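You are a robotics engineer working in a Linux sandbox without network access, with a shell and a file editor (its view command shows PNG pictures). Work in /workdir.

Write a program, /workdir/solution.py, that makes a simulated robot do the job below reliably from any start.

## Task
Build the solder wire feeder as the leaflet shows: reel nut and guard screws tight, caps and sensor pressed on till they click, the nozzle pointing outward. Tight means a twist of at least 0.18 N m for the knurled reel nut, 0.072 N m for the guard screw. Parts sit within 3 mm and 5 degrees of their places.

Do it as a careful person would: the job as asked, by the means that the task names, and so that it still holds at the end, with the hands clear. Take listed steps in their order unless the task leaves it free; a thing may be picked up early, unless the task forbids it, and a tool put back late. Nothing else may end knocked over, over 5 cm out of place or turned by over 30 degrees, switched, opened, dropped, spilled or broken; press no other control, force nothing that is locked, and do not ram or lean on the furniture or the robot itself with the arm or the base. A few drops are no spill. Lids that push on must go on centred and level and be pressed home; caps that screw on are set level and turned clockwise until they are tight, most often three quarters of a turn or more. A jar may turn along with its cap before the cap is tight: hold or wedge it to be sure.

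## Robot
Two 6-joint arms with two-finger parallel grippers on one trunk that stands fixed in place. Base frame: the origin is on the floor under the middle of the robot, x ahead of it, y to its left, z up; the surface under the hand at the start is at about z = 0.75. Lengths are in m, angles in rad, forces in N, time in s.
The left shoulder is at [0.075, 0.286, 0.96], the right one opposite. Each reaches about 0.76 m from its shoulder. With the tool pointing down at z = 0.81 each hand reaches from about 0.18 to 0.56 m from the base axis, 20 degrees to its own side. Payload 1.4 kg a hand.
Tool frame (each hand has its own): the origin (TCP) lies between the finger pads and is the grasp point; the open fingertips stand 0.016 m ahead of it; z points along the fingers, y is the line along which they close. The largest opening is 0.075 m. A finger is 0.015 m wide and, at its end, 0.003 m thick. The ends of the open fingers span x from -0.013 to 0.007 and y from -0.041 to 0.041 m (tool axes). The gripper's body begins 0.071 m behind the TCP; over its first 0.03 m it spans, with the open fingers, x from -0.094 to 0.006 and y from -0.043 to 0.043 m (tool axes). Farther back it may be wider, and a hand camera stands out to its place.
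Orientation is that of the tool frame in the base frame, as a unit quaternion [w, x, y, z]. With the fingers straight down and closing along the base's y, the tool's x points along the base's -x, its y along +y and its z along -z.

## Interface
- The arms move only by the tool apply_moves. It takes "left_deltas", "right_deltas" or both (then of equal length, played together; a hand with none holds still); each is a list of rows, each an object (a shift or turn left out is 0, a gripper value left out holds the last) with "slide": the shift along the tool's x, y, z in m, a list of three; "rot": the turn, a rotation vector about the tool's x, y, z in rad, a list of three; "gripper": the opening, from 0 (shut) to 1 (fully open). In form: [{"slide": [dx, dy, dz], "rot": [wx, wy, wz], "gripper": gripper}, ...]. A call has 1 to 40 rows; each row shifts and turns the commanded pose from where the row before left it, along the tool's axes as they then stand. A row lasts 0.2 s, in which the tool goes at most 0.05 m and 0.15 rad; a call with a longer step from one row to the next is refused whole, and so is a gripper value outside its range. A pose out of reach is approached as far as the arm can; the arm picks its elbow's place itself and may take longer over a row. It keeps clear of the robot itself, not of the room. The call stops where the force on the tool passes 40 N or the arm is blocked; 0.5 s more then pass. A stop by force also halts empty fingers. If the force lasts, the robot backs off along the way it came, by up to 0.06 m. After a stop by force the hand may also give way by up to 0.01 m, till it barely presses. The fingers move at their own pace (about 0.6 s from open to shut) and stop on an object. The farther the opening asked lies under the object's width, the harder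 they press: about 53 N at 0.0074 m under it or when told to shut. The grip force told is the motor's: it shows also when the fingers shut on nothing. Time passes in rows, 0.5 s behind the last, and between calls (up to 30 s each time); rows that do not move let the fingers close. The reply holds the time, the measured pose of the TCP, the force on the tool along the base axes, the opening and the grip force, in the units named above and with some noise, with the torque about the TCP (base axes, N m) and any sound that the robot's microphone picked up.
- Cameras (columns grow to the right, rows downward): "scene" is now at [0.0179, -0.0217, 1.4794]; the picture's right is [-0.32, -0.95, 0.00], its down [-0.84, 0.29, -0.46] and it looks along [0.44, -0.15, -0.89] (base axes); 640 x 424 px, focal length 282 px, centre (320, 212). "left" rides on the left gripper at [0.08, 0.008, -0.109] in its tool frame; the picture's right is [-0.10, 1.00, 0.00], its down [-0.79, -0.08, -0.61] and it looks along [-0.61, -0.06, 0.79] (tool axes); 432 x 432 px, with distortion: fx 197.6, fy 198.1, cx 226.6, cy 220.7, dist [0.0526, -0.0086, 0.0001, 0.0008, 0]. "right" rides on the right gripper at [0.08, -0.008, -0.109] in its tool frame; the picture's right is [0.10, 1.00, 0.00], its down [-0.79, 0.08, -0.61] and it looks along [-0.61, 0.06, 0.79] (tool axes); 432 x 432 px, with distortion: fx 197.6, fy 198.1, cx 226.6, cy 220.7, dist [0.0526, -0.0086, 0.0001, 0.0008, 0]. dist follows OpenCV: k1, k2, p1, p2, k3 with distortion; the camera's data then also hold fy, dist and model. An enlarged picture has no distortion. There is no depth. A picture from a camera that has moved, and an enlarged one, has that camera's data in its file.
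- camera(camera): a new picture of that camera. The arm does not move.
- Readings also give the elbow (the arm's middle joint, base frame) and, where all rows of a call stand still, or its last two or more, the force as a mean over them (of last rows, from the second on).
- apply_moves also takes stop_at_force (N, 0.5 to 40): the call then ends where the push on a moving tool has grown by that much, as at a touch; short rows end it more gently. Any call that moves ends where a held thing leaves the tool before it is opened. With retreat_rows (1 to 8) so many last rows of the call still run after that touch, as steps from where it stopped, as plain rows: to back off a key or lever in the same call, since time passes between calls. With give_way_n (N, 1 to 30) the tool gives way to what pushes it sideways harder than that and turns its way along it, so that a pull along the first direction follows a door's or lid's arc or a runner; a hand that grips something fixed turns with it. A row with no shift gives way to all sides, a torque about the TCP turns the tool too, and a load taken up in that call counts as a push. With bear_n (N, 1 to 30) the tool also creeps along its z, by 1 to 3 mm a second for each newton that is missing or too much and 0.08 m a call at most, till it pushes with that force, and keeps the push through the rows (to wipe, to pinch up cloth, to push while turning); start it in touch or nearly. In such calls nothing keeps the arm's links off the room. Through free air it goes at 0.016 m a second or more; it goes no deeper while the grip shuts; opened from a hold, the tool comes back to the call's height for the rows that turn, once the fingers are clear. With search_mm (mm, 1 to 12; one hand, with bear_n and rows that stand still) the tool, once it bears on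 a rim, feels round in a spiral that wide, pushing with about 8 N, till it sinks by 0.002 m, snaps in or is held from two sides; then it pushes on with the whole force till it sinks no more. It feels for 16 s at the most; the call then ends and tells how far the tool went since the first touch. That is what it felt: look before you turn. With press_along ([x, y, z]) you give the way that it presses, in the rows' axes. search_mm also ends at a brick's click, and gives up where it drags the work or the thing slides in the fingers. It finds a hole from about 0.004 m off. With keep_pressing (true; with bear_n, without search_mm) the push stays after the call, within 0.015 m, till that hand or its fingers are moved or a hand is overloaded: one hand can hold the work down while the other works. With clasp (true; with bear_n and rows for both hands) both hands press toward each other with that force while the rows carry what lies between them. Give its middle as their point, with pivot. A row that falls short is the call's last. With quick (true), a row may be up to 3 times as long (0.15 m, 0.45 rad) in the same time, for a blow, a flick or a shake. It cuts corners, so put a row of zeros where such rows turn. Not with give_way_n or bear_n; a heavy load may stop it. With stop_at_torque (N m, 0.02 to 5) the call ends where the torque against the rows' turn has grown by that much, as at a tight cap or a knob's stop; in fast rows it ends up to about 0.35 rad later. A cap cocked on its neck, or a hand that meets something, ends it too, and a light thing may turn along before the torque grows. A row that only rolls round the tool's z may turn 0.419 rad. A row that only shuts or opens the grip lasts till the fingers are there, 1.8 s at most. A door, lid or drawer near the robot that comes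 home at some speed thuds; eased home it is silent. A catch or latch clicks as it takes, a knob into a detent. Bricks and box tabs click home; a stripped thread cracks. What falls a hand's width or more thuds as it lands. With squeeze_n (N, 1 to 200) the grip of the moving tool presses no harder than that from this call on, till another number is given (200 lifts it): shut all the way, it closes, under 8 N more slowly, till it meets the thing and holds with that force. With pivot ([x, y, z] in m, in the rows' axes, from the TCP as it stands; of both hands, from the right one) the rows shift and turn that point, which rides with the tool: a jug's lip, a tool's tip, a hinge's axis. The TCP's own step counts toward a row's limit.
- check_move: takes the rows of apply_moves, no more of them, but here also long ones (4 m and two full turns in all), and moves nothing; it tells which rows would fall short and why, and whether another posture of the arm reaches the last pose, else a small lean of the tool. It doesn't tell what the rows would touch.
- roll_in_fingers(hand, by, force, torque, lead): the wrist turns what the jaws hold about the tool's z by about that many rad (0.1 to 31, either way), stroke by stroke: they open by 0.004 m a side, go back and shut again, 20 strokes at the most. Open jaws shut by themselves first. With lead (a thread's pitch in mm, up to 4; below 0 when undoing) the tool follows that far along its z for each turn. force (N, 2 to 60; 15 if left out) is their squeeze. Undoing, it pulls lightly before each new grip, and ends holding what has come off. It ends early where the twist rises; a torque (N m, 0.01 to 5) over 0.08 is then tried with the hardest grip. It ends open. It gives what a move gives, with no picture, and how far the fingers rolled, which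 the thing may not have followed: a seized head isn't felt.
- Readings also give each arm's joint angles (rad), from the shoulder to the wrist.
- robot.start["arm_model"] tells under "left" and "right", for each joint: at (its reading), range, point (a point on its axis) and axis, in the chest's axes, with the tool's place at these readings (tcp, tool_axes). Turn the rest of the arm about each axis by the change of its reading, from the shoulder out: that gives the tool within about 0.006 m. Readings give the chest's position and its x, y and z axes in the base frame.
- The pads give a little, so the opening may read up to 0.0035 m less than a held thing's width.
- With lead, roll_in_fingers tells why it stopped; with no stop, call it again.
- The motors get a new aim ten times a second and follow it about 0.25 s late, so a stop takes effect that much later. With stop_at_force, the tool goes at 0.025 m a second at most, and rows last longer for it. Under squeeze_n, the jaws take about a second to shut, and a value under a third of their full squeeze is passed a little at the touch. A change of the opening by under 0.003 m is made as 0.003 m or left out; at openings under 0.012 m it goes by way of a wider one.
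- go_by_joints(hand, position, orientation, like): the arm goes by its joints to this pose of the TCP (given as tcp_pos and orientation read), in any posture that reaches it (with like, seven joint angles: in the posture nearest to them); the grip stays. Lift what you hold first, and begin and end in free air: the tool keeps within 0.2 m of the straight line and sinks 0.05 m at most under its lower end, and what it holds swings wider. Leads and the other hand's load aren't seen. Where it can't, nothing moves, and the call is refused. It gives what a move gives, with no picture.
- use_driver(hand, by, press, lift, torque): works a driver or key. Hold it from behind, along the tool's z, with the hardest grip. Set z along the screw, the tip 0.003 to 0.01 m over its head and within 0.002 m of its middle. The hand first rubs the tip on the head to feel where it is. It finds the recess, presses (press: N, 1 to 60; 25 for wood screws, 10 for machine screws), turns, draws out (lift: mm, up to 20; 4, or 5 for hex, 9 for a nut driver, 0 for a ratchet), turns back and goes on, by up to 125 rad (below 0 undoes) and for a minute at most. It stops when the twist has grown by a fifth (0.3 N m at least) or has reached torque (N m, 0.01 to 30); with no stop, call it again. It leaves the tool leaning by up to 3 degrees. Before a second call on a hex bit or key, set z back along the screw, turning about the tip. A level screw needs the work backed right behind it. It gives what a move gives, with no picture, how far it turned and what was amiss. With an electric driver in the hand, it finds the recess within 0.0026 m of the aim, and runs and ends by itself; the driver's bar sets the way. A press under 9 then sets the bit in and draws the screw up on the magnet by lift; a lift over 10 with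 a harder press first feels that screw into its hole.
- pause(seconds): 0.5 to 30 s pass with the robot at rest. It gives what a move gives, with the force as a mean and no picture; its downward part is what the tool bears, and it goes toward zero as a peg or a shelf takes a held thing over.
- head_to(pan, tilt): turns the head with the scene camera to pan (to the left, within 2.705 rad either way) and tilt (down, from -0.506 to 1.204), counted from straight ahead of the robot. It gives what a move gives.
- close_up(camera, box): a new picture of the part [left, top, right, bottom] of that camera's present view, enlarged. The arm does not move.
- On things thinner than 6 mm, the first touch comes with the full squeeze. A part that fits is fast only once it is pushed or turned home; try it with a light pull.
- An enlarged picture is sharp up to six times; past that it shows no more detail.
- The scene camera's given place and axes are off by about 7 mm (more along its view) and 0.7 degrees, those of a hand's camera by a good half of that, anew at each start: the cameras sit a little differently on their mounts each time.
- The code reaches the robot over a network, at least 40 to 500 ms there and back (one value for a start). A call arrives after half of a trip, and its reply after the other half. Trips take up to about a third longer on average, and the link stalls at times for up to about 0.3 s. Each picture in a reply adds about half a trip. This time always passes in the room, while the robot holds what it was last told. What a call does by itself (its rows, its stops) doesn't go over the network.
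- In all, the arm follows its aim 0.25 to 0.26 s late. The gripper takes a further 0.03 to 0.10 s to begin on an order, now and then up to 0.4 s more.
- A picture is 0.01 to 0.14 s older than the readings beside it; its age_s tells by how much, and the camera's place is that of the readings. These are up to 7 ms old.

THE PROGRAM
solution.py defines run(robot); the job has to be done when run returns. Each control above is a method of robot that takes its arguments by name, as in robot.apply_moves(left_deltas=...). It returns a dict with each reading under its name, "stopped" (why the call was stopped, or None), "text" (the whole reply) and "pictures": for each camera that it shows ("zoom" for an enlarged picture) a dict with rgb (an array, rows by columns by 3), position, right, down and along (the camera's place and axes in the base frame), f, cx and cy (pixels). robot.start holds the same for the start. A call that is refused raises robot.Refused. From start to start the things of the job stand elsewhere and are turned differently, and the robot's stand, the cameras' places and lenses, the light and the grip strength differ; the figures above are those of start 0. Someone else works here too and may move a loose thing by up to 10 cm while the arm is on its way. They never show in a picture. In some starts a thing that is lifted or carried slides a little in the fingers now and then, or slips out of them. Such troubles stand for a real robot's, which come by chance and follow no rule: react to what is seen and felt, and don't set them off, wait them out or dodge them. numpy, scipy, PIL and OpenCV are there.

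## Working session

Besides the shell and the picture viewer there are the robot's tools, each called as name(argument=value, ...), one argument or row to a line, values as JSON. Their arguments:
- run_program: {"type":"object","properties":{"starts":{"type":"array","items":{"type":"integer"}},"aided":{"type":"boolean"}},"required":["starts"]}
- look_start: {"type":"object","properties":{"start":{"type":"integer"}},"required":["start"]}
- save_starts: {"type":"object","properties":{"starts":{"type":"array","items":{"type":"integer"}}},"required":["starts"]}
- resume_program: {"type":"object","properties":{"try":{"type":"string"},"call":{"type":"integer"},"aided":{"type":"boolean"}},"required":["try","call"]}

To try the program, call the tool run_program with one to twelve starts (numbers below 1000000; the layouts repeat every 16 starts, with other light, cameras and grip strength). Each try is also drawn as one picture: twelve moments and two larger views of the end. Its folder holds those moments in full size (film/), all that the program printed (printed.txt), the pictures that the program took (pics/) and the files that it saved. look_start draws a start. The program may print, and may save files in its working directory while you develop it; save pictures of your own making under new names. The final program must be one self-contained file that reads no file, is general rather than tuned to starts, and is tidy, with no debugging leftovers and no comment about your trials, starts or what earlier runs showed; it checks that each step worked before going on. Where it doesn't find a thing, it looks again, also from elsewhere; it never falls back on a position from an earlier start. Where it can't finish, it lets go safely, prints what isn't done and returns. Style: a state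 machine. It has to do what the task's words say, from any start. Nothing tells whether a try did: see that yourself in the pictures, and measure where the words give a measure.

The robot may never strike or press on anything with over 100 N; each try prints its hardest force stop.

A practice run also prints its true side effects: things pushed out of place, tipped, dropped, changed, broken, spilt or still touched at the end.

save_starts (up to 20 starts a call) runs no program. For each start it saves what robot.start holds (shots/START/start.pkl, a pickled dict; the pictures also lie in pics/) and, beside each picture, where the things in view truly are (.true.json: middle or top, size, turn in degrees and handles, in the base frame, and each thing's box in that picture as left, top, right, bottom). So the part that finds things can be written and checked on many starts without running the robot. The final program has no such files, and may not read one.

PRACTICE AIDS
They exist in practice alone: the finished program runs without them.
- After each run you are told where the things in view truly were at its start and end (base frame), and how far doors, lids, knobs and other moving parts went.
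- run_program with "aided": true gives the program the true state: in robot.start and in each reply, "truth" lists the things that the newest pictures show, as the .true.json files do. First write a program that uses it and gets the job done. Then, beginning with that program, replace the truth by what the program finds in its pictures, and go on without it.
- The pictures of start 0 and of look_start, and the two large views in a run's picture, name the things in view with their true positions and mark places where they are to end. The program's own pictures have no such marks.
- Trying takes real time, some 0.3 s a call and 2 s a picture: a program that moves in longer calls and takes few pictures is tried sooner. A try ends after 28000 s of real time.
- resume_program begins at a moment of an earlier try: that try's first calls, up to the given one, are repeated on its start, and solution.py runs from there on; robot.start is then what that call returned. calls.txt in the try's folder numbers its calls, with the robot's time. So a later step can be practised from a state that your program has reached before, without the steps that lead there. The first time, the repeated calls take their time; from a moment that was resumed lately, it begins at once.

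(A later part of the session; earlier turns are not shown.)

```bash
cd /workdir && cat src/a_geom.py src/b_shape.py src/c_view.py; cat build.py dev_tail.py fast.py only.py lim.py ed.py
```

```text
from collections import Counter
from copy import copy
from functools import cached_property, lru_cache, partial
from itertools import product

import cv2
import numpy as np
from numpy import cos, degrees, pi, radians, sin
from numpy.linalg import inv, norm
from scipy.spatial import ConvexHull
from scipy.spatial.transform import Rotation

MM = 0.001
UP = np.array([0.0, 0.0, 1.0])


# ---------------------------------------------------------------- poses

def rot(vector):
    return cv2.Rodrigues(np.asarray(vector, float))[0]


def rotvec(matrix):
    return Rotation.from_matrix(matrix[:3, :3]).as_rotvec()


def pose(turn=None, place=(0, 0, 0)):
    out = np.eye(4)
    out[:3, 3] = place
    if turn is not None:
        out[:3, :3] = turn
    return out


def shift(x=0.0, y=0.0, z=0.0):
    return pose(None, (x, y, z))


def about(axis, angle):
    """A turn about axis 0, 1 or 2; an array of angles gives a stack of poses."""
    out = np.zeros(np.shape(angle) + (4, 4)) + np.eye(4)
    i, j = (axis + 1) % 3, (axis + 2) % 3
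    out[..., i, i] = out[..., j, j] = cos(angle)
    out[..., j, i], out[..., i, j] = sin(angle), -sin(angle)
    return out


rx, ry, rz = (partial(about, axis) for axis in range(3))


def apply(frame, points):
    """Points carried by a pose, or by each of a stack of poses."""
    points = np.asarray(points, frame.dtype)
    place = frame[..., :3, 3] if points.ndim == 1 or frame.ndim == 2 else frame[..., None, :3, 3]
    return points @ frame[..., :3, :3].swapaxes(-1, -2) + place


def turned(frame, turn, point):
    """A pose turned about a point."""
    return shift(*point) @ turn @ shift(*-np.asarray(point)) @ frame


def unit(vector):
    return vector / (norm(vector, axis=-1, keepdims=True) + 1e-12)


def wrap(angle, period=2 * pi):
    return (angle + period / 2) % period - period / 2


def heading(vector):
    return np.arctan2(vector[..., 1], vector[..., 0])


def angle_between(a, b):
    return np.arccos(np.clip(unit(a) @ unit(b), -1, 1))


def turn_onto(a, b):
    """The least rotation that takes direction a to direction b."""
    axis = np.cross(a, b)
    return rot((unit(axis) if axis.any() else unit(np.cross(a, (1, 0, 0)))) * angle_between(a, b))


def blend(a, b, share):
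    turn = a[:3, :3] @ rot(share * rotvec(a[:3, :3].T @ b[:3, :3]))
    return pose(turn, a[:3, 3] + share * (b[:3, 3] - a[:3, 3]))


def gap(a, b):
    """Distance and angle between two poses."""
    return norm(a[:3, 3] - b[:3, 3]), norm(rotvec(a[:3, :3].T @ b[:3, :3]))


# ---------------------------------------------------------------- shapes

def circle(diameter, z, at=(0, 0), sides=36):
    a = np.arange(sides) * 2 * pi / sides
    return np.c_[at[0] + diameter / 2 * cos(a), at[1] + diameter / 2 * sin(a), z + 0 * a]


def rectangle(length, width, z, at=(0, 0), corner=0.0):
    points = []
    for k, (sx, sy) in enumerate(((1, 1), (-1, 1), (-1, -1), (1, -1))):
        for a in (k + np.linspace(0, 1, 4 if corner > 1.5 else 2 if corner else 1)) * pi / 2:
            points.append((at[0] + sx * (length / 2 - corner) + corner * cos(a),
                           at[1] + sy * (width / 2 - corner) + corner * sin(a), z))
    return np.array(points)


def cylinder(diameter, low, high, at=(0, 0), bevel=0.0, sides=36):
    rings = [(diameter - 2 * bevel, low), (diameter, low + bevel),
             (diameter, high - bevel), (diameter - 2 * bevel, high)]
    return np.vstack([circle(d, z, at, sides) for d, z in rings])


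def block(length, width, low, high, at=(0, 0), bevel=0.0, corner=0.0):
    rings = [(bevel, low), (0, low + bevel), (0, high - bevel), (bevel, high)]
    return np.vstack([rectangle(length - 2 * b, width - 2 * b, z, at, max(corner - b, 0))
                      for b, z in rings])


class Shape:
    """Convex solids and anticlockwise lines on their faces, given in mm, kept as points along edges.

    The first few solids may be bevelled boxes, whose edges show faintly between two faces as well.
    Ridges are level rings round the last solid that show from the side."""

    SAMPLES = "point", "tangent", "face", "other_face", "owner", "length", "inner"

    def __init__(self, solids, marks=(), hidden=(), spacing=1.0, boxes=0, ridges=()):
        self.planes, self.corners, samples = [], [], []
        for owner, points in enumerate(list(solids) + list(hidden)):
            hull = ConvexHull(np.unique(np.round(points, 4), axis=0) * MM)
            self.planes.append(np.unique(np.round(hull.equations, 6), axis=0))
            self.corners.append(hull.points[hull.vertices])
            if owner >= len(solids):
                continue
            for face, others in enumerate(hull.neighbors):
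                for k, other in enumerate(others):
                    one, two = hull.equations[[face, other], :3]
                    if other > face and one @ two < 0.9999:
                        ends = hull.points[np.delete(hull.simplices[face], k)]
                        for inner in (False, True)[:1 + (owner < boxes)]:
                            samples += self.along(*ends, one, two, owner, spacing, inner)
        for line in marks:
            following = np.roll(line, -1, axis=0)
            face = unit(np.cross(line, following).sum(0))
            for a, b in zip(line * MM, following * MM):
                samples += self.along(a, b, face, face, -1, spacing, True)
        for line in ridges:
            for a, b in zip(line * MM, np.roll(line, -1, axis=0) * MM):
                outward = unit(np.cross(b - a, UP))
                samples += self.along(a, b, unit(outward + UP), unit(outward - UP), len(solids) - 1, spacing, True)
        (self.point, self.tangent, self.face, self.other_face,
         self.owner, self.length, self.inner) = map(np.array, zip(*samples))
        self.cloud = np.vstack(self.corners)
        self.low, self.high = self.cloud.min(0), self.cloud.max(0)
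        self.radius = norm(self.high - self.low) / 2
        self.middle = (self.low + self.high) / 2

    @staticmethod
    def along(a, b, face, other_face, owner, spacing, inner):
        count = max(1, round(norm(b - a) / (spacing * MM)))
        length = norm(b - a) / count * (0.2 if inner and owner >= 0 else 1)
        return [(a + (b - a) * (k + 0.5) / count, unit(b - a), face, other_face, owner, length, inner)
                for k in range(count)]

    def keep(self, chosen):
        for name in self.SAMPLES:
            setattr(self, name, getattr(self, name)[chosen])

    def carrying(self, things):
        """This shape joined with others that are placed in its frame."""
        whole = copy(self)
        for shape, place in things:
            ways = [way @ place[:3, :3].T for way in (shape.tangent, shape.face, shape.other_face)]
            owner = np.where(shape.owner < 0, -1, shape.owner + len(whole.planes))
            for name, added in zip(self.SAMPLES, (apply(place, shape.point), *ways, owner, shape.length, shape.inner)):
                setattr(whole, name, np.concatenate([getattr(whole, name), added]))
            whole.planes = whole.planes + [planes @ inv(place) for planes in shape.planes]
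            whole.corners = whole.corners + [apply(place, solid) for solid in shape.corners]
        return whole

    def hides(self, eye, points, margin=0.0, owner=None):
        """Which points lie behind this shape as seen from the eye, all in the shape's frame."""
        hidden = np.zeros(len(points), bool)
        ray = eye - points
        if not (norm(np.cross(unit(ray), self.middle - points), axis=1) < self.radius + 2 * margin).any():
            return hidden
        for k, planes in enumerate(self.planes):
            start = points @ planes[:, :3].T + planes[:, 3] - margin
            rate = ray @ planes[:, :3].T
            cross = -start / np.where(abs(rate) < 1e-12, 1e-12, rate)
            enter = np.where(rate < 0, cross, 0).max(1).clip(0.004)
            leave = np.where(rate >= 0, cross, 1).min(1)
            hidden |= (enter < leave) & (True if owner is None else owner != k)
        return hidden

    def edges(self, eye):
        """Indices of the points on outlines and marks that the eye sees."""
        ray = unit(eye - self.point)
        one, two = (ray * self.face).sum(1), (ray * self.other_face).sum(1)
        index = np.flatnonzero(np.where(self.inner, np.minimum(one, two) > 0.15, one * two < 0))
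        return index[~self.hides(eye, self.point[index], owner=self.owner[index])]

    def juts_into(self, points):
        """Whether any solid but the first comes within 0.8 mm of one of these points."""
        return any(((points @ p[:, :3].T + p[:, 3]).max(1) < 0.8 * MM).any() for p in self.planes[1:])
# ---------------------------------------------------------------- pictures

def disc(radius):
    return cv2.getStructuringElement(cv2.MORPH_ELLIPSE, (2 * radius + 1,) * 2)


def grown(mask, pixels):
    change = cv2.dilate if pixels > 0 else cv2.erode
    return change(np.uint8(mask), disc(abs(round(pixels)))) > 0


def blobs(mask, least):
    """The outlines of the patches of at least that many pixels, largest first."""
    outlines = cv2.findContours(np.uint8(mask), cv2.RETR_LIST, cv2.CHAIN_APPROX_NONE)[0]
    outer = [line[:, 0] for line in outlines if -cv2.contourArea(line, True) >= least]
    return sorted(outer, key=cv2.contourArea, reverse=True)


class View:
    """An undistorted picture and the pose of its camera."""

    def __init__(self, picture, camera):
        self.rgb, self.camera = np.float32(picture["rgb"]), camera
        self.f, self.centre = picture["f"], np.array([picture["cx"], picture["cy"]]) - 0.5
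        self.size = np.array(self.rgb.shape[1::-1])

    @property
    def eye(self):
        return self.camera[:3, 3]

    def pixel(self, points):
        seen = apply(inv(self.camera), points)
        return seen[..., :2] / seen[..., 2:].clip(1e-3) * self.f + self.centre

    def ray(self, pixels):
        flat = (np.asarray(pixels, float) - self.centre) / self.f
        return np.concatenate([flat, np.ones_like(flat[..., :1])], -1) @ self.camera[:3, :3].T

    def on_level(self, pixels, z):
        ray = self.ray(pixels)
        return self.eye + ray * (z - self.eye[2]) / ray[..., 2:].clip(None, -1e-3)

    def holds(self, pixels, border=0):
        return ((pixels > border) & (pixels < self.size - 1 - border)).all(-1)

    def scale(self, point):
        """Pixels to the metre at that point."""
        return self.f / max(apply(inv(self.camera), point)[2], 0.02)

    def cover(self, clouds, grow=0):
        """The pixels covered by the convex hull of each cloud of points."""
        out = np.zeros(self.rgb.shape[:2], np.uint8)
        for cloud in clouds:
            cloud = cloud[apply(inv(self.camera), cloud)[:, 2] > 0.01]
            if len(cloud) > 2:
                cv2.fillConvexPoly(out, cv2.convexHull(np.int32(self.pixel(cloud).clip(-2e4, 2e4) * 8)), 1, shift=3)
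        return grown(out, grow)

    def mask(self, things, grow=0):
        return self.cover([apply(frame, solid) for shape, frame, *_ in things for solid in shape.corners], grow)

    @cached_property
    def tone(self):
        return cv2.GaussianBlur(np.sqrt(self.rgb + 6) * 16, (0, 0), 0.9)

    @cached_property
    def directions(self):
        """Per pixel, the doubled angle of the edge there, as a vector no longer than 1."""
        gx, gy = (cv2.Sobel(self.tone, cv2.CV_32F, *d) / 8 for d in ((1, 0), (0, 1)))
        xx, yy, xy = (gx * gx).sum(2), (gy * gy).sum(2), (gx * gy).sum(2)
        return np.dstack([xx - yy, 2 * xy]) / (xx + yy + 25)[..., None]

    @cached_property
    def tints(self):
        """Per pixel, the logs of green over red, of green over blue and of the brightness."""
        red, green, blue = cv2.split(np.log(cv2.GaussianBlur(self.rgb, (0, 0), 1.0) + 8))
        return np.dstack([green - red, green - blue, (red + green + blue) / 3])

    @cached_property
    def greenness(self):
        """Per pixel, about 1 on the bare green bench top and about 0 on anything else."""
        over_red, over_blue = self.tints[..., 0], self.tints[..., 1]
        likely = (over_blue > -0.08) & (over_blue < 0.5)
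        sample = over_red[likely & (over_red > 0.25)]
        return likely * (over_red / (np.median(sample) if sample.size else 0.45)).clip(0, 1)

    @cached_property
    def green(self):
        return self.greenness > 0.6

    def from_above(self, low, high, level, step):
        """This picture as a camera at the same place would take it looking straight down on a patch of a level."""
        x, y = np.meshgrid(np.arange(low[0], high[0], step), np.arange(high[1], low[1], -step))
        source = self.rgb if step * self.scale((x.mean(), y.mean(), level)) < 2 else cv2.blur(self.rgb, (3, 3))
        rgb = cv2.remap(source, np.float32(self.pixel(np.dstack([x, y, 0 * x + level]))), None, cv2.INTER_LINEAR)
        lens = dict(f=(self.eye[2] - level) / step, cx=(self.eye[0] - low[0]) / step + 0.5,
                    cy=(high[1] - self.eye[1]) / step + 0.5)
        return View(dict(lens, rgb=rgb), shift(*self.eye) @ rx(pi))

    def cut(self, low, high):
        """The part of this view between two corners, in pixels."""
        low, high = np.int32(low).clip(0, self.size - 2), np.int32(high).clip(2, self.size)
        part = copy(self)
        for name in ("rgb", "tone", "directions", "tints", "greenness", "green"):
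            setattr(part, name, getattr(self, name)[low[1]:high[1], low[0]:high[0]])
        part.centre, part.size = self.centre - low, high - low
        return part

    def outline(self, shape, frame, others=(), most=700):
        """Visible edge points of a shape: in its own frame, in pixels, with their normals and lengths."""
        index = shape.edges(apply(inv(frame), self.eye))
        points = apply(frame, shape.point[index])
        keep = self.holds(self.pixel(points), 3)
        for other, where, margin in others:
            back = inv(where)
            keep[keep] = ~other.hides(apply(back, self.eye), apply(back, points[keep]), margin)
        index, points = index[keep], points[keep]
        step = len(index) // most + 1
        index, points = index[::step], points[::step]
        pixels = self.pixel(points)
        way = self.pixel(points + shape.tangent[index] @ frame[:3, :3].T * 1e-4) - pixels
        length = norm(way, axis=1) * 1e4 * shape.length[index] * step
        return shape.point[index], pixels, unit(way)[:, ::-1] * (1, -1), length

    def nearest_edges(self, pixels, normals, reach):
        """Offset along each normal to the likeliest edge, and that edge's strength from 0 to 1."""
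        half = int(2.5 * reach) + 3
        steps = np.arange(-half, half + 1)
        line = pixels[:, None] + steps[:, None] * normals[:, None]
        profile = 0
        for aside in (-1.2, 0, 1.2):
            at = np.float32(line + aside * (normals[:, None, ::-1] * (1, -1)))
            profile += cv2.remap(self.tone, at, None, cv2.INTER_LINEAR, borderMode=cv2.BORDER_REPLICATE) / 3
< truncated lines 343-350 >
... best]


def slide_match(view, shape, frame, others, span, pinched=None):
    """Shift a shape across the line of sight, by up to span, to where its edges fit best; hardly at all along pinched."""
    _, pixels, normals, length = view.outline(shape, frame, others)
    if len(pixels) < 8:
        return frame, 0.0
    middle = apply(frame, shape.middle)
    scale = view.scale(middle)
    radius = int(min(span * scale, 260)) + 2
    low = pixels.min(0).astype(int) - 1
    high = np.minimum(pixels.max(0).astype(int) + 3, view.size)
    stencil = np.zeros((high[1] - low[1], high[0] - low[0], 2), np.float32)
    doubled = np.c_[normals[:, 0] ** 2 - normals[:, 1] ** 2, 2 * normals[:, 0] * normals[:, 1]]
    column, row = np.int32(pixels - low + 0.5).T
    np.add.at(stencil, (row, column), doubled * length[:, None] / length.sum())
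    flow = cv2.warpAffine(view.directions, np.c_[np.eye(2), radius - low], (high - low + 2 * radius).tolist(),
                          flags=cv2.INTER_NEAREST)
    score = cv2.matchTemplate(flow, stencil, cv2.TM_CCORR)
    steps = np.arange(-radius, radius + 1)
    score = cv2.GaussianBlur(score, (0, 0), 1.2) * (1 - 0.25 * (steps ** 2 + steps[:, None] ** 2) / radius ** 2)
    if pinched is not None:
        right, down = pinched @ view.camera[:3, :2] / scale
        score *= abs(right * steps + down * steps[:, None]) < 0.7 * MM
    _, best, _, place = cv2.minMaxLoc(score)
    move = view.camera[:3, :2] @ (np.array(place) - radius) / scale
    return shift(*move) @ frame, best


class Fit:
    """A shape's pose, fitted to the edges in one or more views.

    leeway is the doubt about the expected pose: along and about the given axes."""

    def __init__(self, views, shape, start, leeway, others=(), expected=None, axes=np.eye(3), reach=7.0):
        expected = start if expected is None else expected
        prior = np.diag(1 / np.square(leeway))
        self.pose, self.quality, self.length = start, 0.0, 0.0
        self.doubt = inv(prior)
        grain = np.clip(0.2 * MM * views[0].scale(apply(start, shape.middle)), 1, 1.6)
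        for width in np.r_[np.geomspace(reach, 1.6 * grain, 6), np.array([1.4, 1.2, 1.2]) * grain]:
            middle = apply(self.pose, shape.middle)
            slopes, offsets, strengths, lengths = [], [], [], []
            for view in views:
                points, pixels, normals, length = view.outline(shape, self.pose, others)
                if len(points) < 4:
                    continue
                offset, strength = view.nearest_edges(pixels, normals, width)
                points = apply(self.pose, points)
                depth = apply(inv(view.camera), points)[:, 2:]
                pull = np.c_[normals * view.f, -((pixels - view.centre) * normals).sum(1)] / depth
                pull = pull @ view.camera[:3, :3].T
                slopes.append(np.c_[pull @ axes, np.cross(points - middle, pull) @ axes])
                offsets.append(offset)
                strengths.append(strength)
                lengths.append(length)
            if not slopes:
                return
            slope, offset, strength, length = map(np.concatenate, (slopes, offsets, strengths, lengths))
            drift = np.r_[(middle - apply(expected, shape.middle)) @ axes,
                          rotvec(self.pose[:3, :3] @ expected[:3, :3].T) @ axes]
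            step = np.zeros(6)
            for _ in range(4):
                miss = (offset - slope @ step) / (0.6 * width)
                weight = strength * length / 12 / (1 + miss ** 2) ** 2 / (0.5 * width) ** 2
                normal = slope.T @ (slope * weight[:, None]) + prior
                step = np.linalg.solve(normal, slope.T @ (weight * offset) - prior @ drift)
            self.pose = pose(rot(axes @ step[3:]), middle + axes @ step[:3]) @ shift(*-middle) @ self.pose
        self.doubt = inv(normal)
        self.length = length.sum()
        matched = abs(offset - slope @ step) < 1.5 * grain
        self.quality = (length * np.minimum(2 * strength, 1) * matched).sum() / self.length

    @property
    def merit(self):
        return self.quality * np.sqrt(self.length)



import sys,glob,pickle,base64
# build.py            final program
# build.py dev [exp.py] [RUNDIR CALL STATE]
src=''.join(open(f).read().rstrip('\n')+'\n\n\n' for f in sorted(glob.glob('/workdir/src/[a-z]_*.py'))).rstrip('\n')+'\n'
a=sys.argv[1:]
if a:
    src+=open('/workdir/dev_tail.py').read(); a=a[1:]
    if a and a[0].endswith('.py'): src+=open(a[0]).read(); a=a[1:]
    if a:
        S=pickle.load(open(glob.glob(f'/workdir/runs/{a[0]}*/states.pkl')[0],'rb')); k=[k for k in S if k[0]==int(a[1]) and (len(a)<3 or k[1]==a[2])][0]
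        src+='RESUME=%r\n'%base64.b64encode(S[k]).decode(); print('resume',k)
open('/workdir/solution.py','w').write(src); compile(src,'s','exec'); print(len(src.split('\n')),'lines')


# ================================================================ DEV
import pickle, io, base64, time, traceback, os, zlib
np.set_printoptions(precision=1, suppress=True, linewidth=200)
_print = print
KINDS = DISC, COLLAR, NUT, PINCH_ROLLER, DRIVE_ROLLER, REEL, CAP, INLET, NOZZLE, SENSOR, GUARD, SCREW
_carrying=Shape.carrying
def _carry(self,things):
    w=_carrying(self,things); w.load=[([k.shape for k in KINDS].index(s),p.tolist()) for s,p in things]; return w
Shape.carrying=_carry
class D: calls=0; log=open('log.txt','w'); fits=[]; job=None; n=0; shots=[]
def print(*a):
    D.log.write('[%d %.0fs] '%(D.calls,D.job.link.reply['time_s'] if D.job else 0)+' '.join('%.1fmm'%(x*1000) if isinstance(x,np.floating) else str(x) for x in a)+'\n'); D.log.flush()
def _names():
    return {**{id(k):('kind',i) for i,k in enumerate(KINDS)},**{id(k):('step',i) for i,k in enumerate(STEPS)},**{id(k.shape):('shape',i) for i,k in enumerate(KINDS)},id(CHASSIS):('g','CHASSIS'),id(TOOL_STAND):('g','TOOL_STAND'),id(DECK_PLATE):('g','DECK_PLATE'),
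            **{id(v):('g',k) for k,v in globals().items() if isinstance(v,type) and v.__module__==__name__}}
def dumps(obj,robot=None):
    names=_names()
    class P(pickle.Pickler):
        def persistent_id(self,o):
            if robot is not None and o is robot: return ('robot',0)
            if type(o) is Shape and hasattr(o,'load'): return ('asm',o.load)
            if type(o) is Shape and id(o) not in names: return ('jaws',getattr(o,'width',75))
            return names.get(id(o))
    f=io.BytesIO(); P(f).dump(obj); return f.getvalue()
def loads(b,robot=None):
    class U(pickle.Unpickler):
        def persistent_load(self,p):
            t,i=p
            return robot if t=='robot' else KINDS[i] if t=='kind' else STEPS[i] if t=='step' else KINDS[i].shape if t=='shape' else jaws_shape(i) if t=='jaws' else CHASSIS.carrying([(KINDS[k].shape,np.array(p)) for k,p in i]) if t=='asm' else globals()[i]
    return U(io.BytesIO(b)).load()
_js=jaws_shape
def jaws_shape(w):
    s=_js(w); s.width=w; return s
_call=Link.__call__
def _logged(self,control,**a):
    D.calls+=1
    r=_call(self,control,**a)
    extra=[l for l in r['text'].split('\n') if not any(l.startswith(p) for p in ('time_s','left_','right_','chest','head pan','left joints allow','right joints allow','stops so far','hardest press'))]
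    if control not in('close_up','camera') and (r['stopped'] or extra) and 'torque grew' not in (r['stopped'] or ''): print('  ',control,{k:v for k,v in a.items() if 'deltas' not in k and k!='press_along'},'->',(' | '.join(extra) or r['stopped']).replace('; the commanded pose is now the measured one','')[:400])
    if 'truth' in r: D.truth=r['truth']
    return r
Link.__call__=_logged
_look=Arm.look
def _looked(self,*a,**k):
    p=self.read; v=_look(self,*a,**k)
    v.tag=D.calls; v.tool=self.tool; v.width=self.width; return v
Arm.look=_looked
def keep_view(name,view,**data):
    if not hasattr(view,'tag'): return
    f='v%03d'%view.tag
    if not os.path.exists(f+'.jpg'): cv2.imwrite(f+'.jpg',np.uint8(view.rgb)[...,::-1],[cv2.IMWRITE_JPEG_QUALITY,98,cv2.IMWRITE_JPEG_SAMPLING_FACTOR,cv2.IMWRITE_JPEG_SAMPLING_FACTOR_444])
    D.shots.append(dict(data,name=name,tag=view.tag,f=view.f,cx=view.centre[0]+.5,cy=view.centre[1]+.5,camera=view.camera,tool=view.tool,width=view.width))
def delta(a,b,m=np.zeros(3),ax=np.eye(3)): return '%s %s'%((apply(a,m)-apply(b,m))@ax*1000,degrees(rotvec(a@inv(b)))@ax)
_fl=fit_lying
def fit_lying(view,kind,frame,span,others,*a,**k):
    s,T=_fl(view,kind,frame,span,others,*a,**k)
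    if hasattr(view,'tag') and view.size[0]==432:
        print('   lying',kind.name,'%.2f'%s,delta(kind.nearest_turn(T,frame),frame,kind.shape.middle)); keep_view('lying',view,kind=kind,shape=kind.shape,start=frame,pose=T,others=others,q=s)
    return s,T
_fh=fit_held
def fit_held(view,kind,expected,tool,others,*a,**k):
    F=_fh(view,kind,expected,tool,others,*a,**k)
    print('   held',kind.name,'%.2f w%.1f'%(F.quality,view.width*1000),delta(F.pose,expected,kind.shape.middle,tool[:3,:3])); keep_view('held',view,kind=kind,shape=kind.shape,start=expected,pose=F.pose,others=others,q=F.quality)
    return F
_fp=fit_profile
def fit_profile(view,expected,jaws,tool):
    view.tag=D.calls; view.tool=tool; view.width=jaws.width*MM; cam=view.camera
    T=_fp(view,expected,jaws,tool); keep_view('show',view,kind=SCREW,shape=SCREW.shape,start=expected,pose=expected if T is None else T,others=[(jaws,tool,0)],q=T is not None,held=inv(tool)@expected); return T
_Fi=Fit.__init__
def _fi(self,views,shape,start,leeway,others=(),*a,**k):
    _Fi(self,views,shape,start,leeway,others,*a,**k); self.view=views[0]; self.args=dict(shape=shape,start=start,others=others); D.last=self
Fit.__init__=_fi
_learn=Calibration.learn
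def _learned(self,arm,fit):
    print('   chassis',arm.name,'%.2f %d'%(fit.quality,fit.length),delta(fit.pose,self.chassis(),apply(inv(fit.pose),arm.tool[:3,3])))
    keep_view('chassis',fit.view,pose=fit.pose,q=fit.quality,**fit.args); _learn(self,arm,fit)
Calibration.learn=_learned
_sc=Cell.sight_chassis
def _sighted(self,*a,**k):
    r=_sc(self,*a,**k)
    if r is None: F=D.last; print('   chassis NOT SEEN %.2f %d'%(F.quality,F.length)); keep_view('nochassis',F.view,pose=F.pose,q=F.quality,**F.args)
    return r
Cell.sight_chassis=_sighted
_settle=Arm.settle
def _settled(self,goal,*a,**k):
    c=D.calls; r=_settle(self,goal,*a,**k); (r and D.calls-c<4) or print('   settle',D.calls-c,r,delta(self.tool,goal)); return r
Arm.settle=_settled
def tilt_of(T): return round(degrees(np.arctan2(-T[2,0],-T[2,2])))
RESUME=None; SKIP=True; D.troubles=[]
Link.clicks=0; Arm.doubt=0.0; Job.looks=0; LIMIT=3600
FAST=False; ONLY=None
TRUE={'brake disc':'brake disc','collar':'reel collar','reel nut':'knurled reel nut','reel':'solder wire reel','nozzle':'outlet nozzle','sensor':'wire sensor','guard':'roller guard'}
def true_of(name,near):
    T=getattr(D,'truth',None)
    if isinstance(T,dict): T=T.get('things') or [t for v in T.values() for t in (v if isinstance(v,list) else [])]
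    c=[t for t in T or [] if t['name']==TRUE.get(name,name)]
    return min(c,key=lambda t:norm(t['centre']-near)) if c else None
def true_rel(job,kind,near):
    c=true_of('feeder chassis',near); p=true_of(kind.name,near)
    if c: D.tc=c
    c=getattr(D,'tc',None)
    if not c or not p: return None
    C=shift(*c['centre'][:2],.75)@rz(radians(c['yaw']))
    return apply(inv(C),p['centre']),p['tilt'],wrap(p['yaw']-c['yaw'],360/kind.folds)
def hook(job,state):
    name=state.__name__
    if job.link.reply['time_s']>LIMIT: print('TIME LIMIT'); return None
    if ONLY and name=='begin': job.todo=[s for i,s in enumerate(STEPS) if i in ONLY]
    if name=='insert':
        T=job.arm.tool@job.arm.held; m=apply(T,job.step.kind.shape.middle); t=true_rel(job,job.step.kind,m)
        if t: print('   truth-est',(t[0]-apply(inv(job.sighted),m))*1000,'tool',(apply(job.sighted,t[0])-m)@job.arm.tool[:3,:3]*1000,'tilt',t[1],'est %.0f'%degrees(np.arccos(T[2,2])),'yaw %.0f'%(t[2]-wrap(degrees(heading((inv(job.sighted)@T)[:,0])),360/job.step.kind.folds)))
    if getattr(D,'checked',None):
        s=D.checked; D.checked=None; m=apply(s.place(np.eye(4),s.seat),s.kind.shape.middle); t=true_rel(job,s.kind,apply(job.chassis,m))
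        if t: print('   truth-seat',(t[0]-m)*1000,'tilt',t[1],'yaw %.0f'%t[2])
    if name=='check': D.checked=job.step
    if FAST and name=='stroke' and job.turning.done>radians(FAST):
        job.arm.glide(job.turning.at(0,0.03)); job.todo.pop(0); return job.choose
    return state
def run(robot):
    if RESUME:
        D.calls,name,job=loads(zlib.decompress(base64.b64decode(RESUME)),robot); job.link.reply={**job.link.reply,**robot.start}; state=getattr(job,name)
    else: job=Job(robot); state=job.begin
    D.job=job; states={}; t0=time.time()
    try:
        while state:
            state=hook(job,state)
            if not state: break
            name=state.__name__; txt=''
            if name=='pick': m=job.move; txt='%s %s cost %.1f %s tilt %d>%d %s'%(job.part.kind.name,job.part.pose[:3,3]*1000,m.cost,m.arm.name,tilt_of(job.part.pose@m.approach),0 if m.goal is None else tilt_of(m.goal@m.grip),'SNATCH %d'%degrees(gap(m.askew,m.grip)[1]) if m.goal is None else 'mount' if m.rest is None else 'stage %s'%(m.rest[:2,3]*1000))
            if name not in('stroke','choose'): print(name.upper(),txt)
            cpu=time.process_time()
            if getattr(job,'picture',None) is None:
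                keep=job.link.reply; job.link.reply={k:v for k,v in keep.items() if k not in('pictures','truth','arm_model')}; states[D.calls,name]=zlib.compress(dumps((D.calls,name,job),robot)); job.link.reply=keep
            state=job.advance(state)
            if time.process_time()-cpu>8: print('   cpu %.0fs'%(time.process_time()-cpu))
            if state and state.__name__=='give_up': print('TROUBLE',job.trouble); D.troubles.append(str(job.trouble))
            if state and state.__name__=='finish' and job.trouble and SKIP and job.todo and len(D.troubles)<4 and job.hiding is not None:
                job.trouble=None; s=job.todo.pop(0); job.todo=[t for t in job.todo if t is not s]; state=job.choose
            if name in('take_stock','search'): print('   stock',len(job.loose),'missing',[k.name for k in job.missing()])
    except Exception as e:
        print(traceback.format_exc()); _print('ERROR',repr(e))
    finally:
        open('views.pkl','wb').write(dumps(D.shots)); pickle.dump(states,open('states.pkl','wb'))
        _print(D.troubles,'left',len(job.todo),'calls',D.calls,'sim %.0fs real %.0fs'%(job.link.reply['time_s'],time.time()-t0))
FAST=150
FAST=150; ONLY=[7,8,9,10,11]
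LIMIT=230
def sub(f,a,b):
    f='/workdir/src/'+f+'.py' if '.' not in f else f
    s=open(f).read(); assert s.count(a)==1,(f,s.count(a),a); open(f,'w').write(s.replace(a,b))
def between(f,a,b,new):
    f='/workdir/src/'+f+'.py' if '.' not in f else f
    s=open(f).read(); assert s.count(a)==1,(f,s.count(a),a); i=s.index(a); j=len(s) if b is None else s.index(b,i+len(a)); open(f,'w').write(s[:i]+new+s[j:])
```

```bash
cd /workdir && ls runs/038_start78 | head -20; ls runs/038_start78/film; cat lg.py; python lg.py 038_start78 330 400 | cut -c1-220 | head -90
```

```text
calls.txt
film
film.png
log.txt
pics
printed.txt
solution.py
states.pkl
v018.jpg
v020.jpg
v022.jpg
v025.jpg
v028.jpg
v030.jpg
v033.jpg
v043.jpg
v044.jpg
v054.jpg
v055.jpg
v057.jpg
00_0s.png
01_109s.png
02_219s.png
03_431s.png
04_811s.png
05_994s.png
06_1108s.png
07_1352s.png
08_1715s.png
09_2082s.png
10_2432s.png
11_2823s.png
import sys,re,glob
# lg.py RUN [from to]  : full lines in range;  without range: one line per pick
f=glob.glob('/workdir/runs/%s*/log.txt'%sys.argv[1])[0]; L=[l for l in re.sub(r'( \| )?(stops so far|hardest press)[^|\n]*?(?= \||\n)','',open(f).read()).replace('->  | ','-> ').split('\n') if not l.endswith('-> ')]
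def sq(s): return re.sub(r'\[ +','[',re.sub(r' +',' ',s)).replace('-0. ','0 ').replace('. ',' ').replace('.]',']').replace(' ]',']')
if sys.argv[2:]:
    for l in L:
        m=re.match(r'\[(\d+) (\d+)s\]',l)
        if not m or int(sys.argv[2])<=int(m.group(1))<=int(sys.argv[3]): print(sq(re.sub(r'^\[(\d+) \d+s\]',r'\1',l))[:230])
else:
    out=''; n=0
    for l in L:
        m=re.match(r'\[(\d+) (\d+)s\] (.*)',l)
        if not m: out+='\n'+l if l else ''; continue
        c,t,r=m.groups(); w=r.split()
        if n and w[0]!='turned': out+=' (%d strokes %s)'%(n,last); n=0
        if w[0]=='turned': n+=1; last=w[3]
        elif w[0]=='PICK': out+='\n%s %ss %s'%(c,t,re.sub(r'\[.*?\] cost ','',r[5:],count=1).replace('right tilt ','r').replace('left tilt ','l').replace(' mount',''))
        elif w[0]=='FASTEN': out+='\n%s %ss FASTEN'%(c,t)
        elif w[0] in('MISS','LOST','SURVEY','REPLAN','SET_ASIDE','GIVE_UP','DOUBT'): out+=' %s@%s'%(w[0],c)
        elif w[0] in('INSERT','SEARCH'): out+=' '+w[0][0]
        elif w[0]=='TROUBLE' or w[0]=='The': out+=' '+r
        elif w[0]=='seated': out+=(' seat'+w[1]+'/'+re.search(r'\[(.*?)\]',r).group(1).split()[2])*(float(w[1])<.75)
        elif w[0]=='truth-est': out+=' e'+re.findall(r'\[.*?\]',r)[-1]
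        elif w[0]=='truth-seat':
            v=[float(x) for x in re.search(r'\[(.*?)\]',r).group(1).split()]
            if max(map(abs,v))>1.6 or int(w[-3])>2: out+=' TRUE'+r.split('truth-seat')[1]
        elif w[0]=='pull': out+=' pull'+w[-1]
        elif w[0]=='profile': out+=' P'+re.search(r'\[(.*?)\]',r).group(0)
        elif w[0]=='depth': out+=' d'+w[1][:-2]
        elif w[0] in('RETAKE','GONE'): out+=' %s@%s'%(w[0],c)
        elif w[0]=='turning': out+=' '+' '.join(w[1:])
        elif w[0]=='stock' and '[]' not in r: out+=' '+r.split('missing')[1]
        elif 'NOT SEEN' in r: out+=' NOCHASSIS@'+c
        elif w[0] in('lying','held') and float(re.search(r' (-?\d\.\d\d)',r).group(1))<.6: out+=' %s%s@%s'%(w[0],re.search(r' (-?\d\.\d\d)',r).group(1),c)
        elif '->' in r: out+=' snap%s'%re.search(r'\d+',r).group() if r.endswith('heard: snap') and 'bear' in r else ' search@'+c if 'search_mm' in r else ' {%s@%s}'%(r.split('->')[1].strip()[:70],c)
    print(sq(out))
331 put [-1.4 -0.1 -1.6] [0.1 0.1 0.4] [-3.3 -0.3 10.1]
334 PICK guard screw [346.1 -213.2 752.3] cost 1.2 right tilt -30>49 mount
336 lying guard screw 0.68 [-3.5 1.2 0] [0 0 -0]
339 touch 0.5mm -0.5mm [-2 -2.7 5.8]
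341 lying guard screw 0.54 [-0.3 1.1 0] [0 0 1.8]
341 lying guard screw 0.36 [2 -2.5 0] [0 0 0]
345 settle 4 True [0.7 1.1 -0.1] [0.6 -0.2 -0.1]
347 SHOW 
350 profile 0.73 25894.1mm 682.9mm [-0.8 0.3 -1.6] [0 -1.7 0]
350 HOVER 
352 held guard screw 0.76 w7.7 [-0.2 0.5 0.6] [-0.2 0.1 0.2]
353 chassis right 0.84 1805 [-0.4 -0.6 0.9] [-0.3 0.2 -0.2]
354 seated 0.82 [-0.2 -0.1 -0.4] [-0.1 -0.6 0.1]
354 mouth [0.3 0 0]
354 truth-est [-1.3 -1 0] tool [-1.1 0.2 1.2] tilt 2 est 0 yaw -7
354 INSERT 
358 settle 4 True [-0.7 -0.5 -1.1] [0.1 0.4 0]
359 at [1.5 0.8 1.7] [0.3 -0.6 0] [-1.3 -1 2.9]
359 STEER 
360 chassis right 0.91 1907 [-0.9 0.7 0] [0.1 0.1 0.1]
361 seated 0.82 [0.5 0 0.4] [0.1 -12.8 -0.5]
361 mouth [1.5 -0.1 0]
361 depth 1.7mm
364 chassis right 0.92 1900 [-0.7 1.1 0.3] [0 0.2 0.2]
365 seated 0.44 [0.3 -0.1 1.5] [1.8 -25 -1.7]
366 pull 2.8mm [-0.6 0.1 -1.9] 7.5
367 pull 3.3mm [-0.8 0.7 -1.1] 7.7
368 cpu 9s
368 WITHDRAW 
369 SHOW 
372 profile 0.68 25976.5mm 677.6mm [-0.2 0 0] [0 0 0]
372 HOVER 
374 held guard screw 0.77 w7.7 [-0.3 0 0.7] [0.3 0 -0.4]
375 chassis right 0.87 1894 [0.3 -1.1 0.7] [-0.3 -0.1 -0.2]
376 seated 0.72 [0.8 0 1.7] [0.5 -27.4 0.2]
376 mouth [2.7 -0.1 0]
376 truth-est [-0.8 -0.6 0.3] tool [-0.9 0.1 0.5] tilt 1 est 0 yaw -7
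376 INSERT 
380 at [1.8 0.8 3.9] [0 -0.5 0.2] [0.6 1.2 1.3]
380 STEER 
381 chassis right 0.91 1829 [-0.2 -0.1 0.1] [0 0.3 0]
382 seated 0.74 [0.7 -0.1 1.4] [0.4 -26.5 0.4]
382 mouth [2.6 0 0]
382 depth 1.4mm
382 WITHDRAW 
383 SHOW 
386 profile 0.71 27681.1mm 843.9mm [-0.2 0 0] [0 0 -0]
386 HOVER 
388 held guard screw 0.84 w7.7 [-0.3 0 0.8] [0.3 -0.2 -0.4]
389 chassis right 0.87 1802 [1.1 -1.2 -0.1] [-0.1 0.4 -0.1]
390 seated 0.66 [0.6 -0.2 2.5] [-0.1 -24.4 -0.4]
390 mouth [3 0 0]
390 truth-est [-2.1 -0.5 0.6] tool [-1.8 -0.6 1.1] tilt 1 est 1 yaw -7
390 INSERT 
393 at [3 1.9 4] [0.2 -1 0.1] [-0.1 -0.1 3.3]
393 STEER 
394 chassis right 0.90 1846 [-1 1.2 -0.3] [0 0.3 0.1]
395 seated 0.84 [0.7 0.1 0.8] [0.5 -26.3 0]
395 mouth [2.7 -0.2 0]
395 depth 2.0mm
397 settle 2 False [2.5 0.8 2.4] [0 -1.3 -0.1]
398 chassis right 0.91 1815 [-0.9 1.4 0.5] [0 0.2 0.3]
399 seated 0.83 [0.9 -0.1 1.4] [0.9 -22.9 0.9]
399 mouth [1.6 0.1 0]
399 depth 2.2mm
```

```bash
cd /workdir && python lg.py 038_start73 | cut -c1-200; python lg.py 038_start77 | cut -c1-200; tail -3 runs/038_start73/printed.txt; sed -n 400,420p runs/038_start73/calls.txt | cut -c1-200
```

```text
 SURVEY@6 S
29 47s pinch roller 2.3 r28>28 e[0.3 0.4 -0.6] I
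52 119s drive roller 2.8 r28>28 e[0.4 0 0.2] I
77 161s roller cap 1.2 r28>28 e[0.5 1.3 0] I snap18 seat0.70/-0.8
102 202s roller cap 1.4 r28>28 e[0.4 1.1 -1] I snap18
128 246s sensor 4.0 r44>-30 stage [370 -370]
146 286s sensor 0.3 r0>0 e[0 -0.6 0.2] I snap18
167 320s inlet guide 3.5 r35>35 e[-0.4 1.1 0.6] I e[-0.2 0.1 0.5] I e[-0.1 0.5 0.7] I
203 381s nozzle 7.1 l35>35 stage [372 -21.3]
218 415s nozzle 3.9 r28>28 e[0.2 0.5 -0.1] I
238 454s guard 3.6 r0>0 stage [380 -30]
254 492s guard 1.0 r28>28 e[1.1 0.5 -1.5] I
273 525s guard screw 1.1 r-30>49 lying0.59@280 lying0.44@280 P[0.1 0.1 -1.8] e[-0.4 0.8 0.6] I d2.8 TRUE [-0.4 0.1 5] tilt 0 yaw 2
307 589s guard screw 2.6 r35>-44 P[1.2 0 -0.2] e[-1 -0.8 0] I d3.7 TRUE [0.6 0.3 5] tilt 0 yaw 0
338 654s FASTEN right 115 28 (21 strokes 2209)
443 984s FASTEN right 110 35 (22 strokes 2250)
568 1339s brake disc 2.8 l44>44 e[-0.1 0.1 -0.7] I e[0.5 0.1 -0.3] I e[0.2 -0.4 -0.4] I
610 1425s reel 1.1 r28>28 held0.57@620 e[1.4 -1 0.4] I
631 1473s collar 2.2 r35>35 e[0.7 -0.2 -0.6] I
656 1520s reel nut 2.7 l0>0 stage [370 0]
675 1562s reel nut 0.1 r0>0 e[0.6 -0.3 -0.3] I pull15.7 TRUE [-0.2 -0.3 6.5] tilt 0 yaw -6
702 1621s FASTEN right 200 0 (12 strokes 2005) The feeder is built.
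 SURVEY@6 S
30 55s pinch roller 0.2 r0>0 e[0.7 0.3 0.2] I
53 129s drive roller 0.8 r-10>-10 e[0.2 -0.1 0.6] I
78 174s roller cap 0.2 r0>0 e[0.2 -0.1 0.6] I snap18 seat0.63/-0.3
99 212s roller cap 0.4 r0>0 e[1.1 0.3 -1.6] I snap18
123 259s sensor 3.9 l-30>47 stage [300 40]
141 301s sensor 0.2 r0>0 lying0.00@144 lying0.00@144 lying0.00@144 lying0.00@144 lying0.00@146 lying0.00@146 lying0.00@146 lying0.00@146 DOUBT@146 SURVEY@146 S
157 326s sensor 0.5 r0>0 e[0.3 0.6 -0.2] I e[-0.3 0.3 -0.3] I snap18
186 403s inlet guide 0.4 r0>0 e[0 -0.1 -1.1] I
205 439s nozzle 2.2 r0>0 e[0 0.2 -0.5] I
223 479s guard 0.0 r0>0 e[-0.1 -0.1 -1.1] I
244 526s guard screw 3.0 r-10>69 P[0.1 0 0.2] e[-0.2 -0.3 0.8] I d4.1 TRUE [0 0.6 5] tilt 0 yaw 0
276 591s guard screw 4.3 l0>0 stage [367.4 37.3]
297 647s guard screw 1.5 r-30>49 lying0.53@306 lying0.28@306 P[-0.5 0.3 -2.4] e[-0.2 0.1 0.4] I d3.5 TRUE [-0.5 0 5] tilt 0 yaw -6
328 711s FASTEN right 200 0 (13 strokes 2215)
401 993s FASTEN right 200 0 (13 strokes 2236)
475 1273s brake disc 0.8 r10>10 e[-0.5 0.4 0.6] I
500 1323s reel 0.1 r0>0 e[-0.6 1.4 1.3] I
521 1367s collar 0.7 r-10>-10 e[0.3 0.7 0.4] I
544 1424s reel nut 0.8 r20>20 e[0.1 -0.2 0.6] I pull19.8 TRUE [-0.4 0 6.5] tilt 0 yaw -2
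570 1486s FASTEN right 200 0 (12 strokes 2064) The feeder is built.
[] left 0 calls 779 sim 1869s real 4290s
400 859.9 s apply_moves
401 861.2 s apply_moves
402 867.6 s apply_moves
403 872.7 s apply_moves
404 874.2 s apply_moves
405 875.5 s apply_moves
406 881.9 s apply_moves
407 887.0 s apply_moves
408 888.5 s apply_moves
409 890.0 s apply_moves
410 891.4 s apply_moves
411 897.9 s apply_moves
412 902.4 s apply_moves
413 903.8 s apply_moves
414 905.1 s apply_moves
415 910.8 s apply_moves
416 915.9 s apply_moves
417 917.3 s apply_moves
418 918.8 s apply_moves
419 920.3 s apply_moves
420 921.7 s apply_moves
```

View /workdir/runs/038_start78/v376.jpg

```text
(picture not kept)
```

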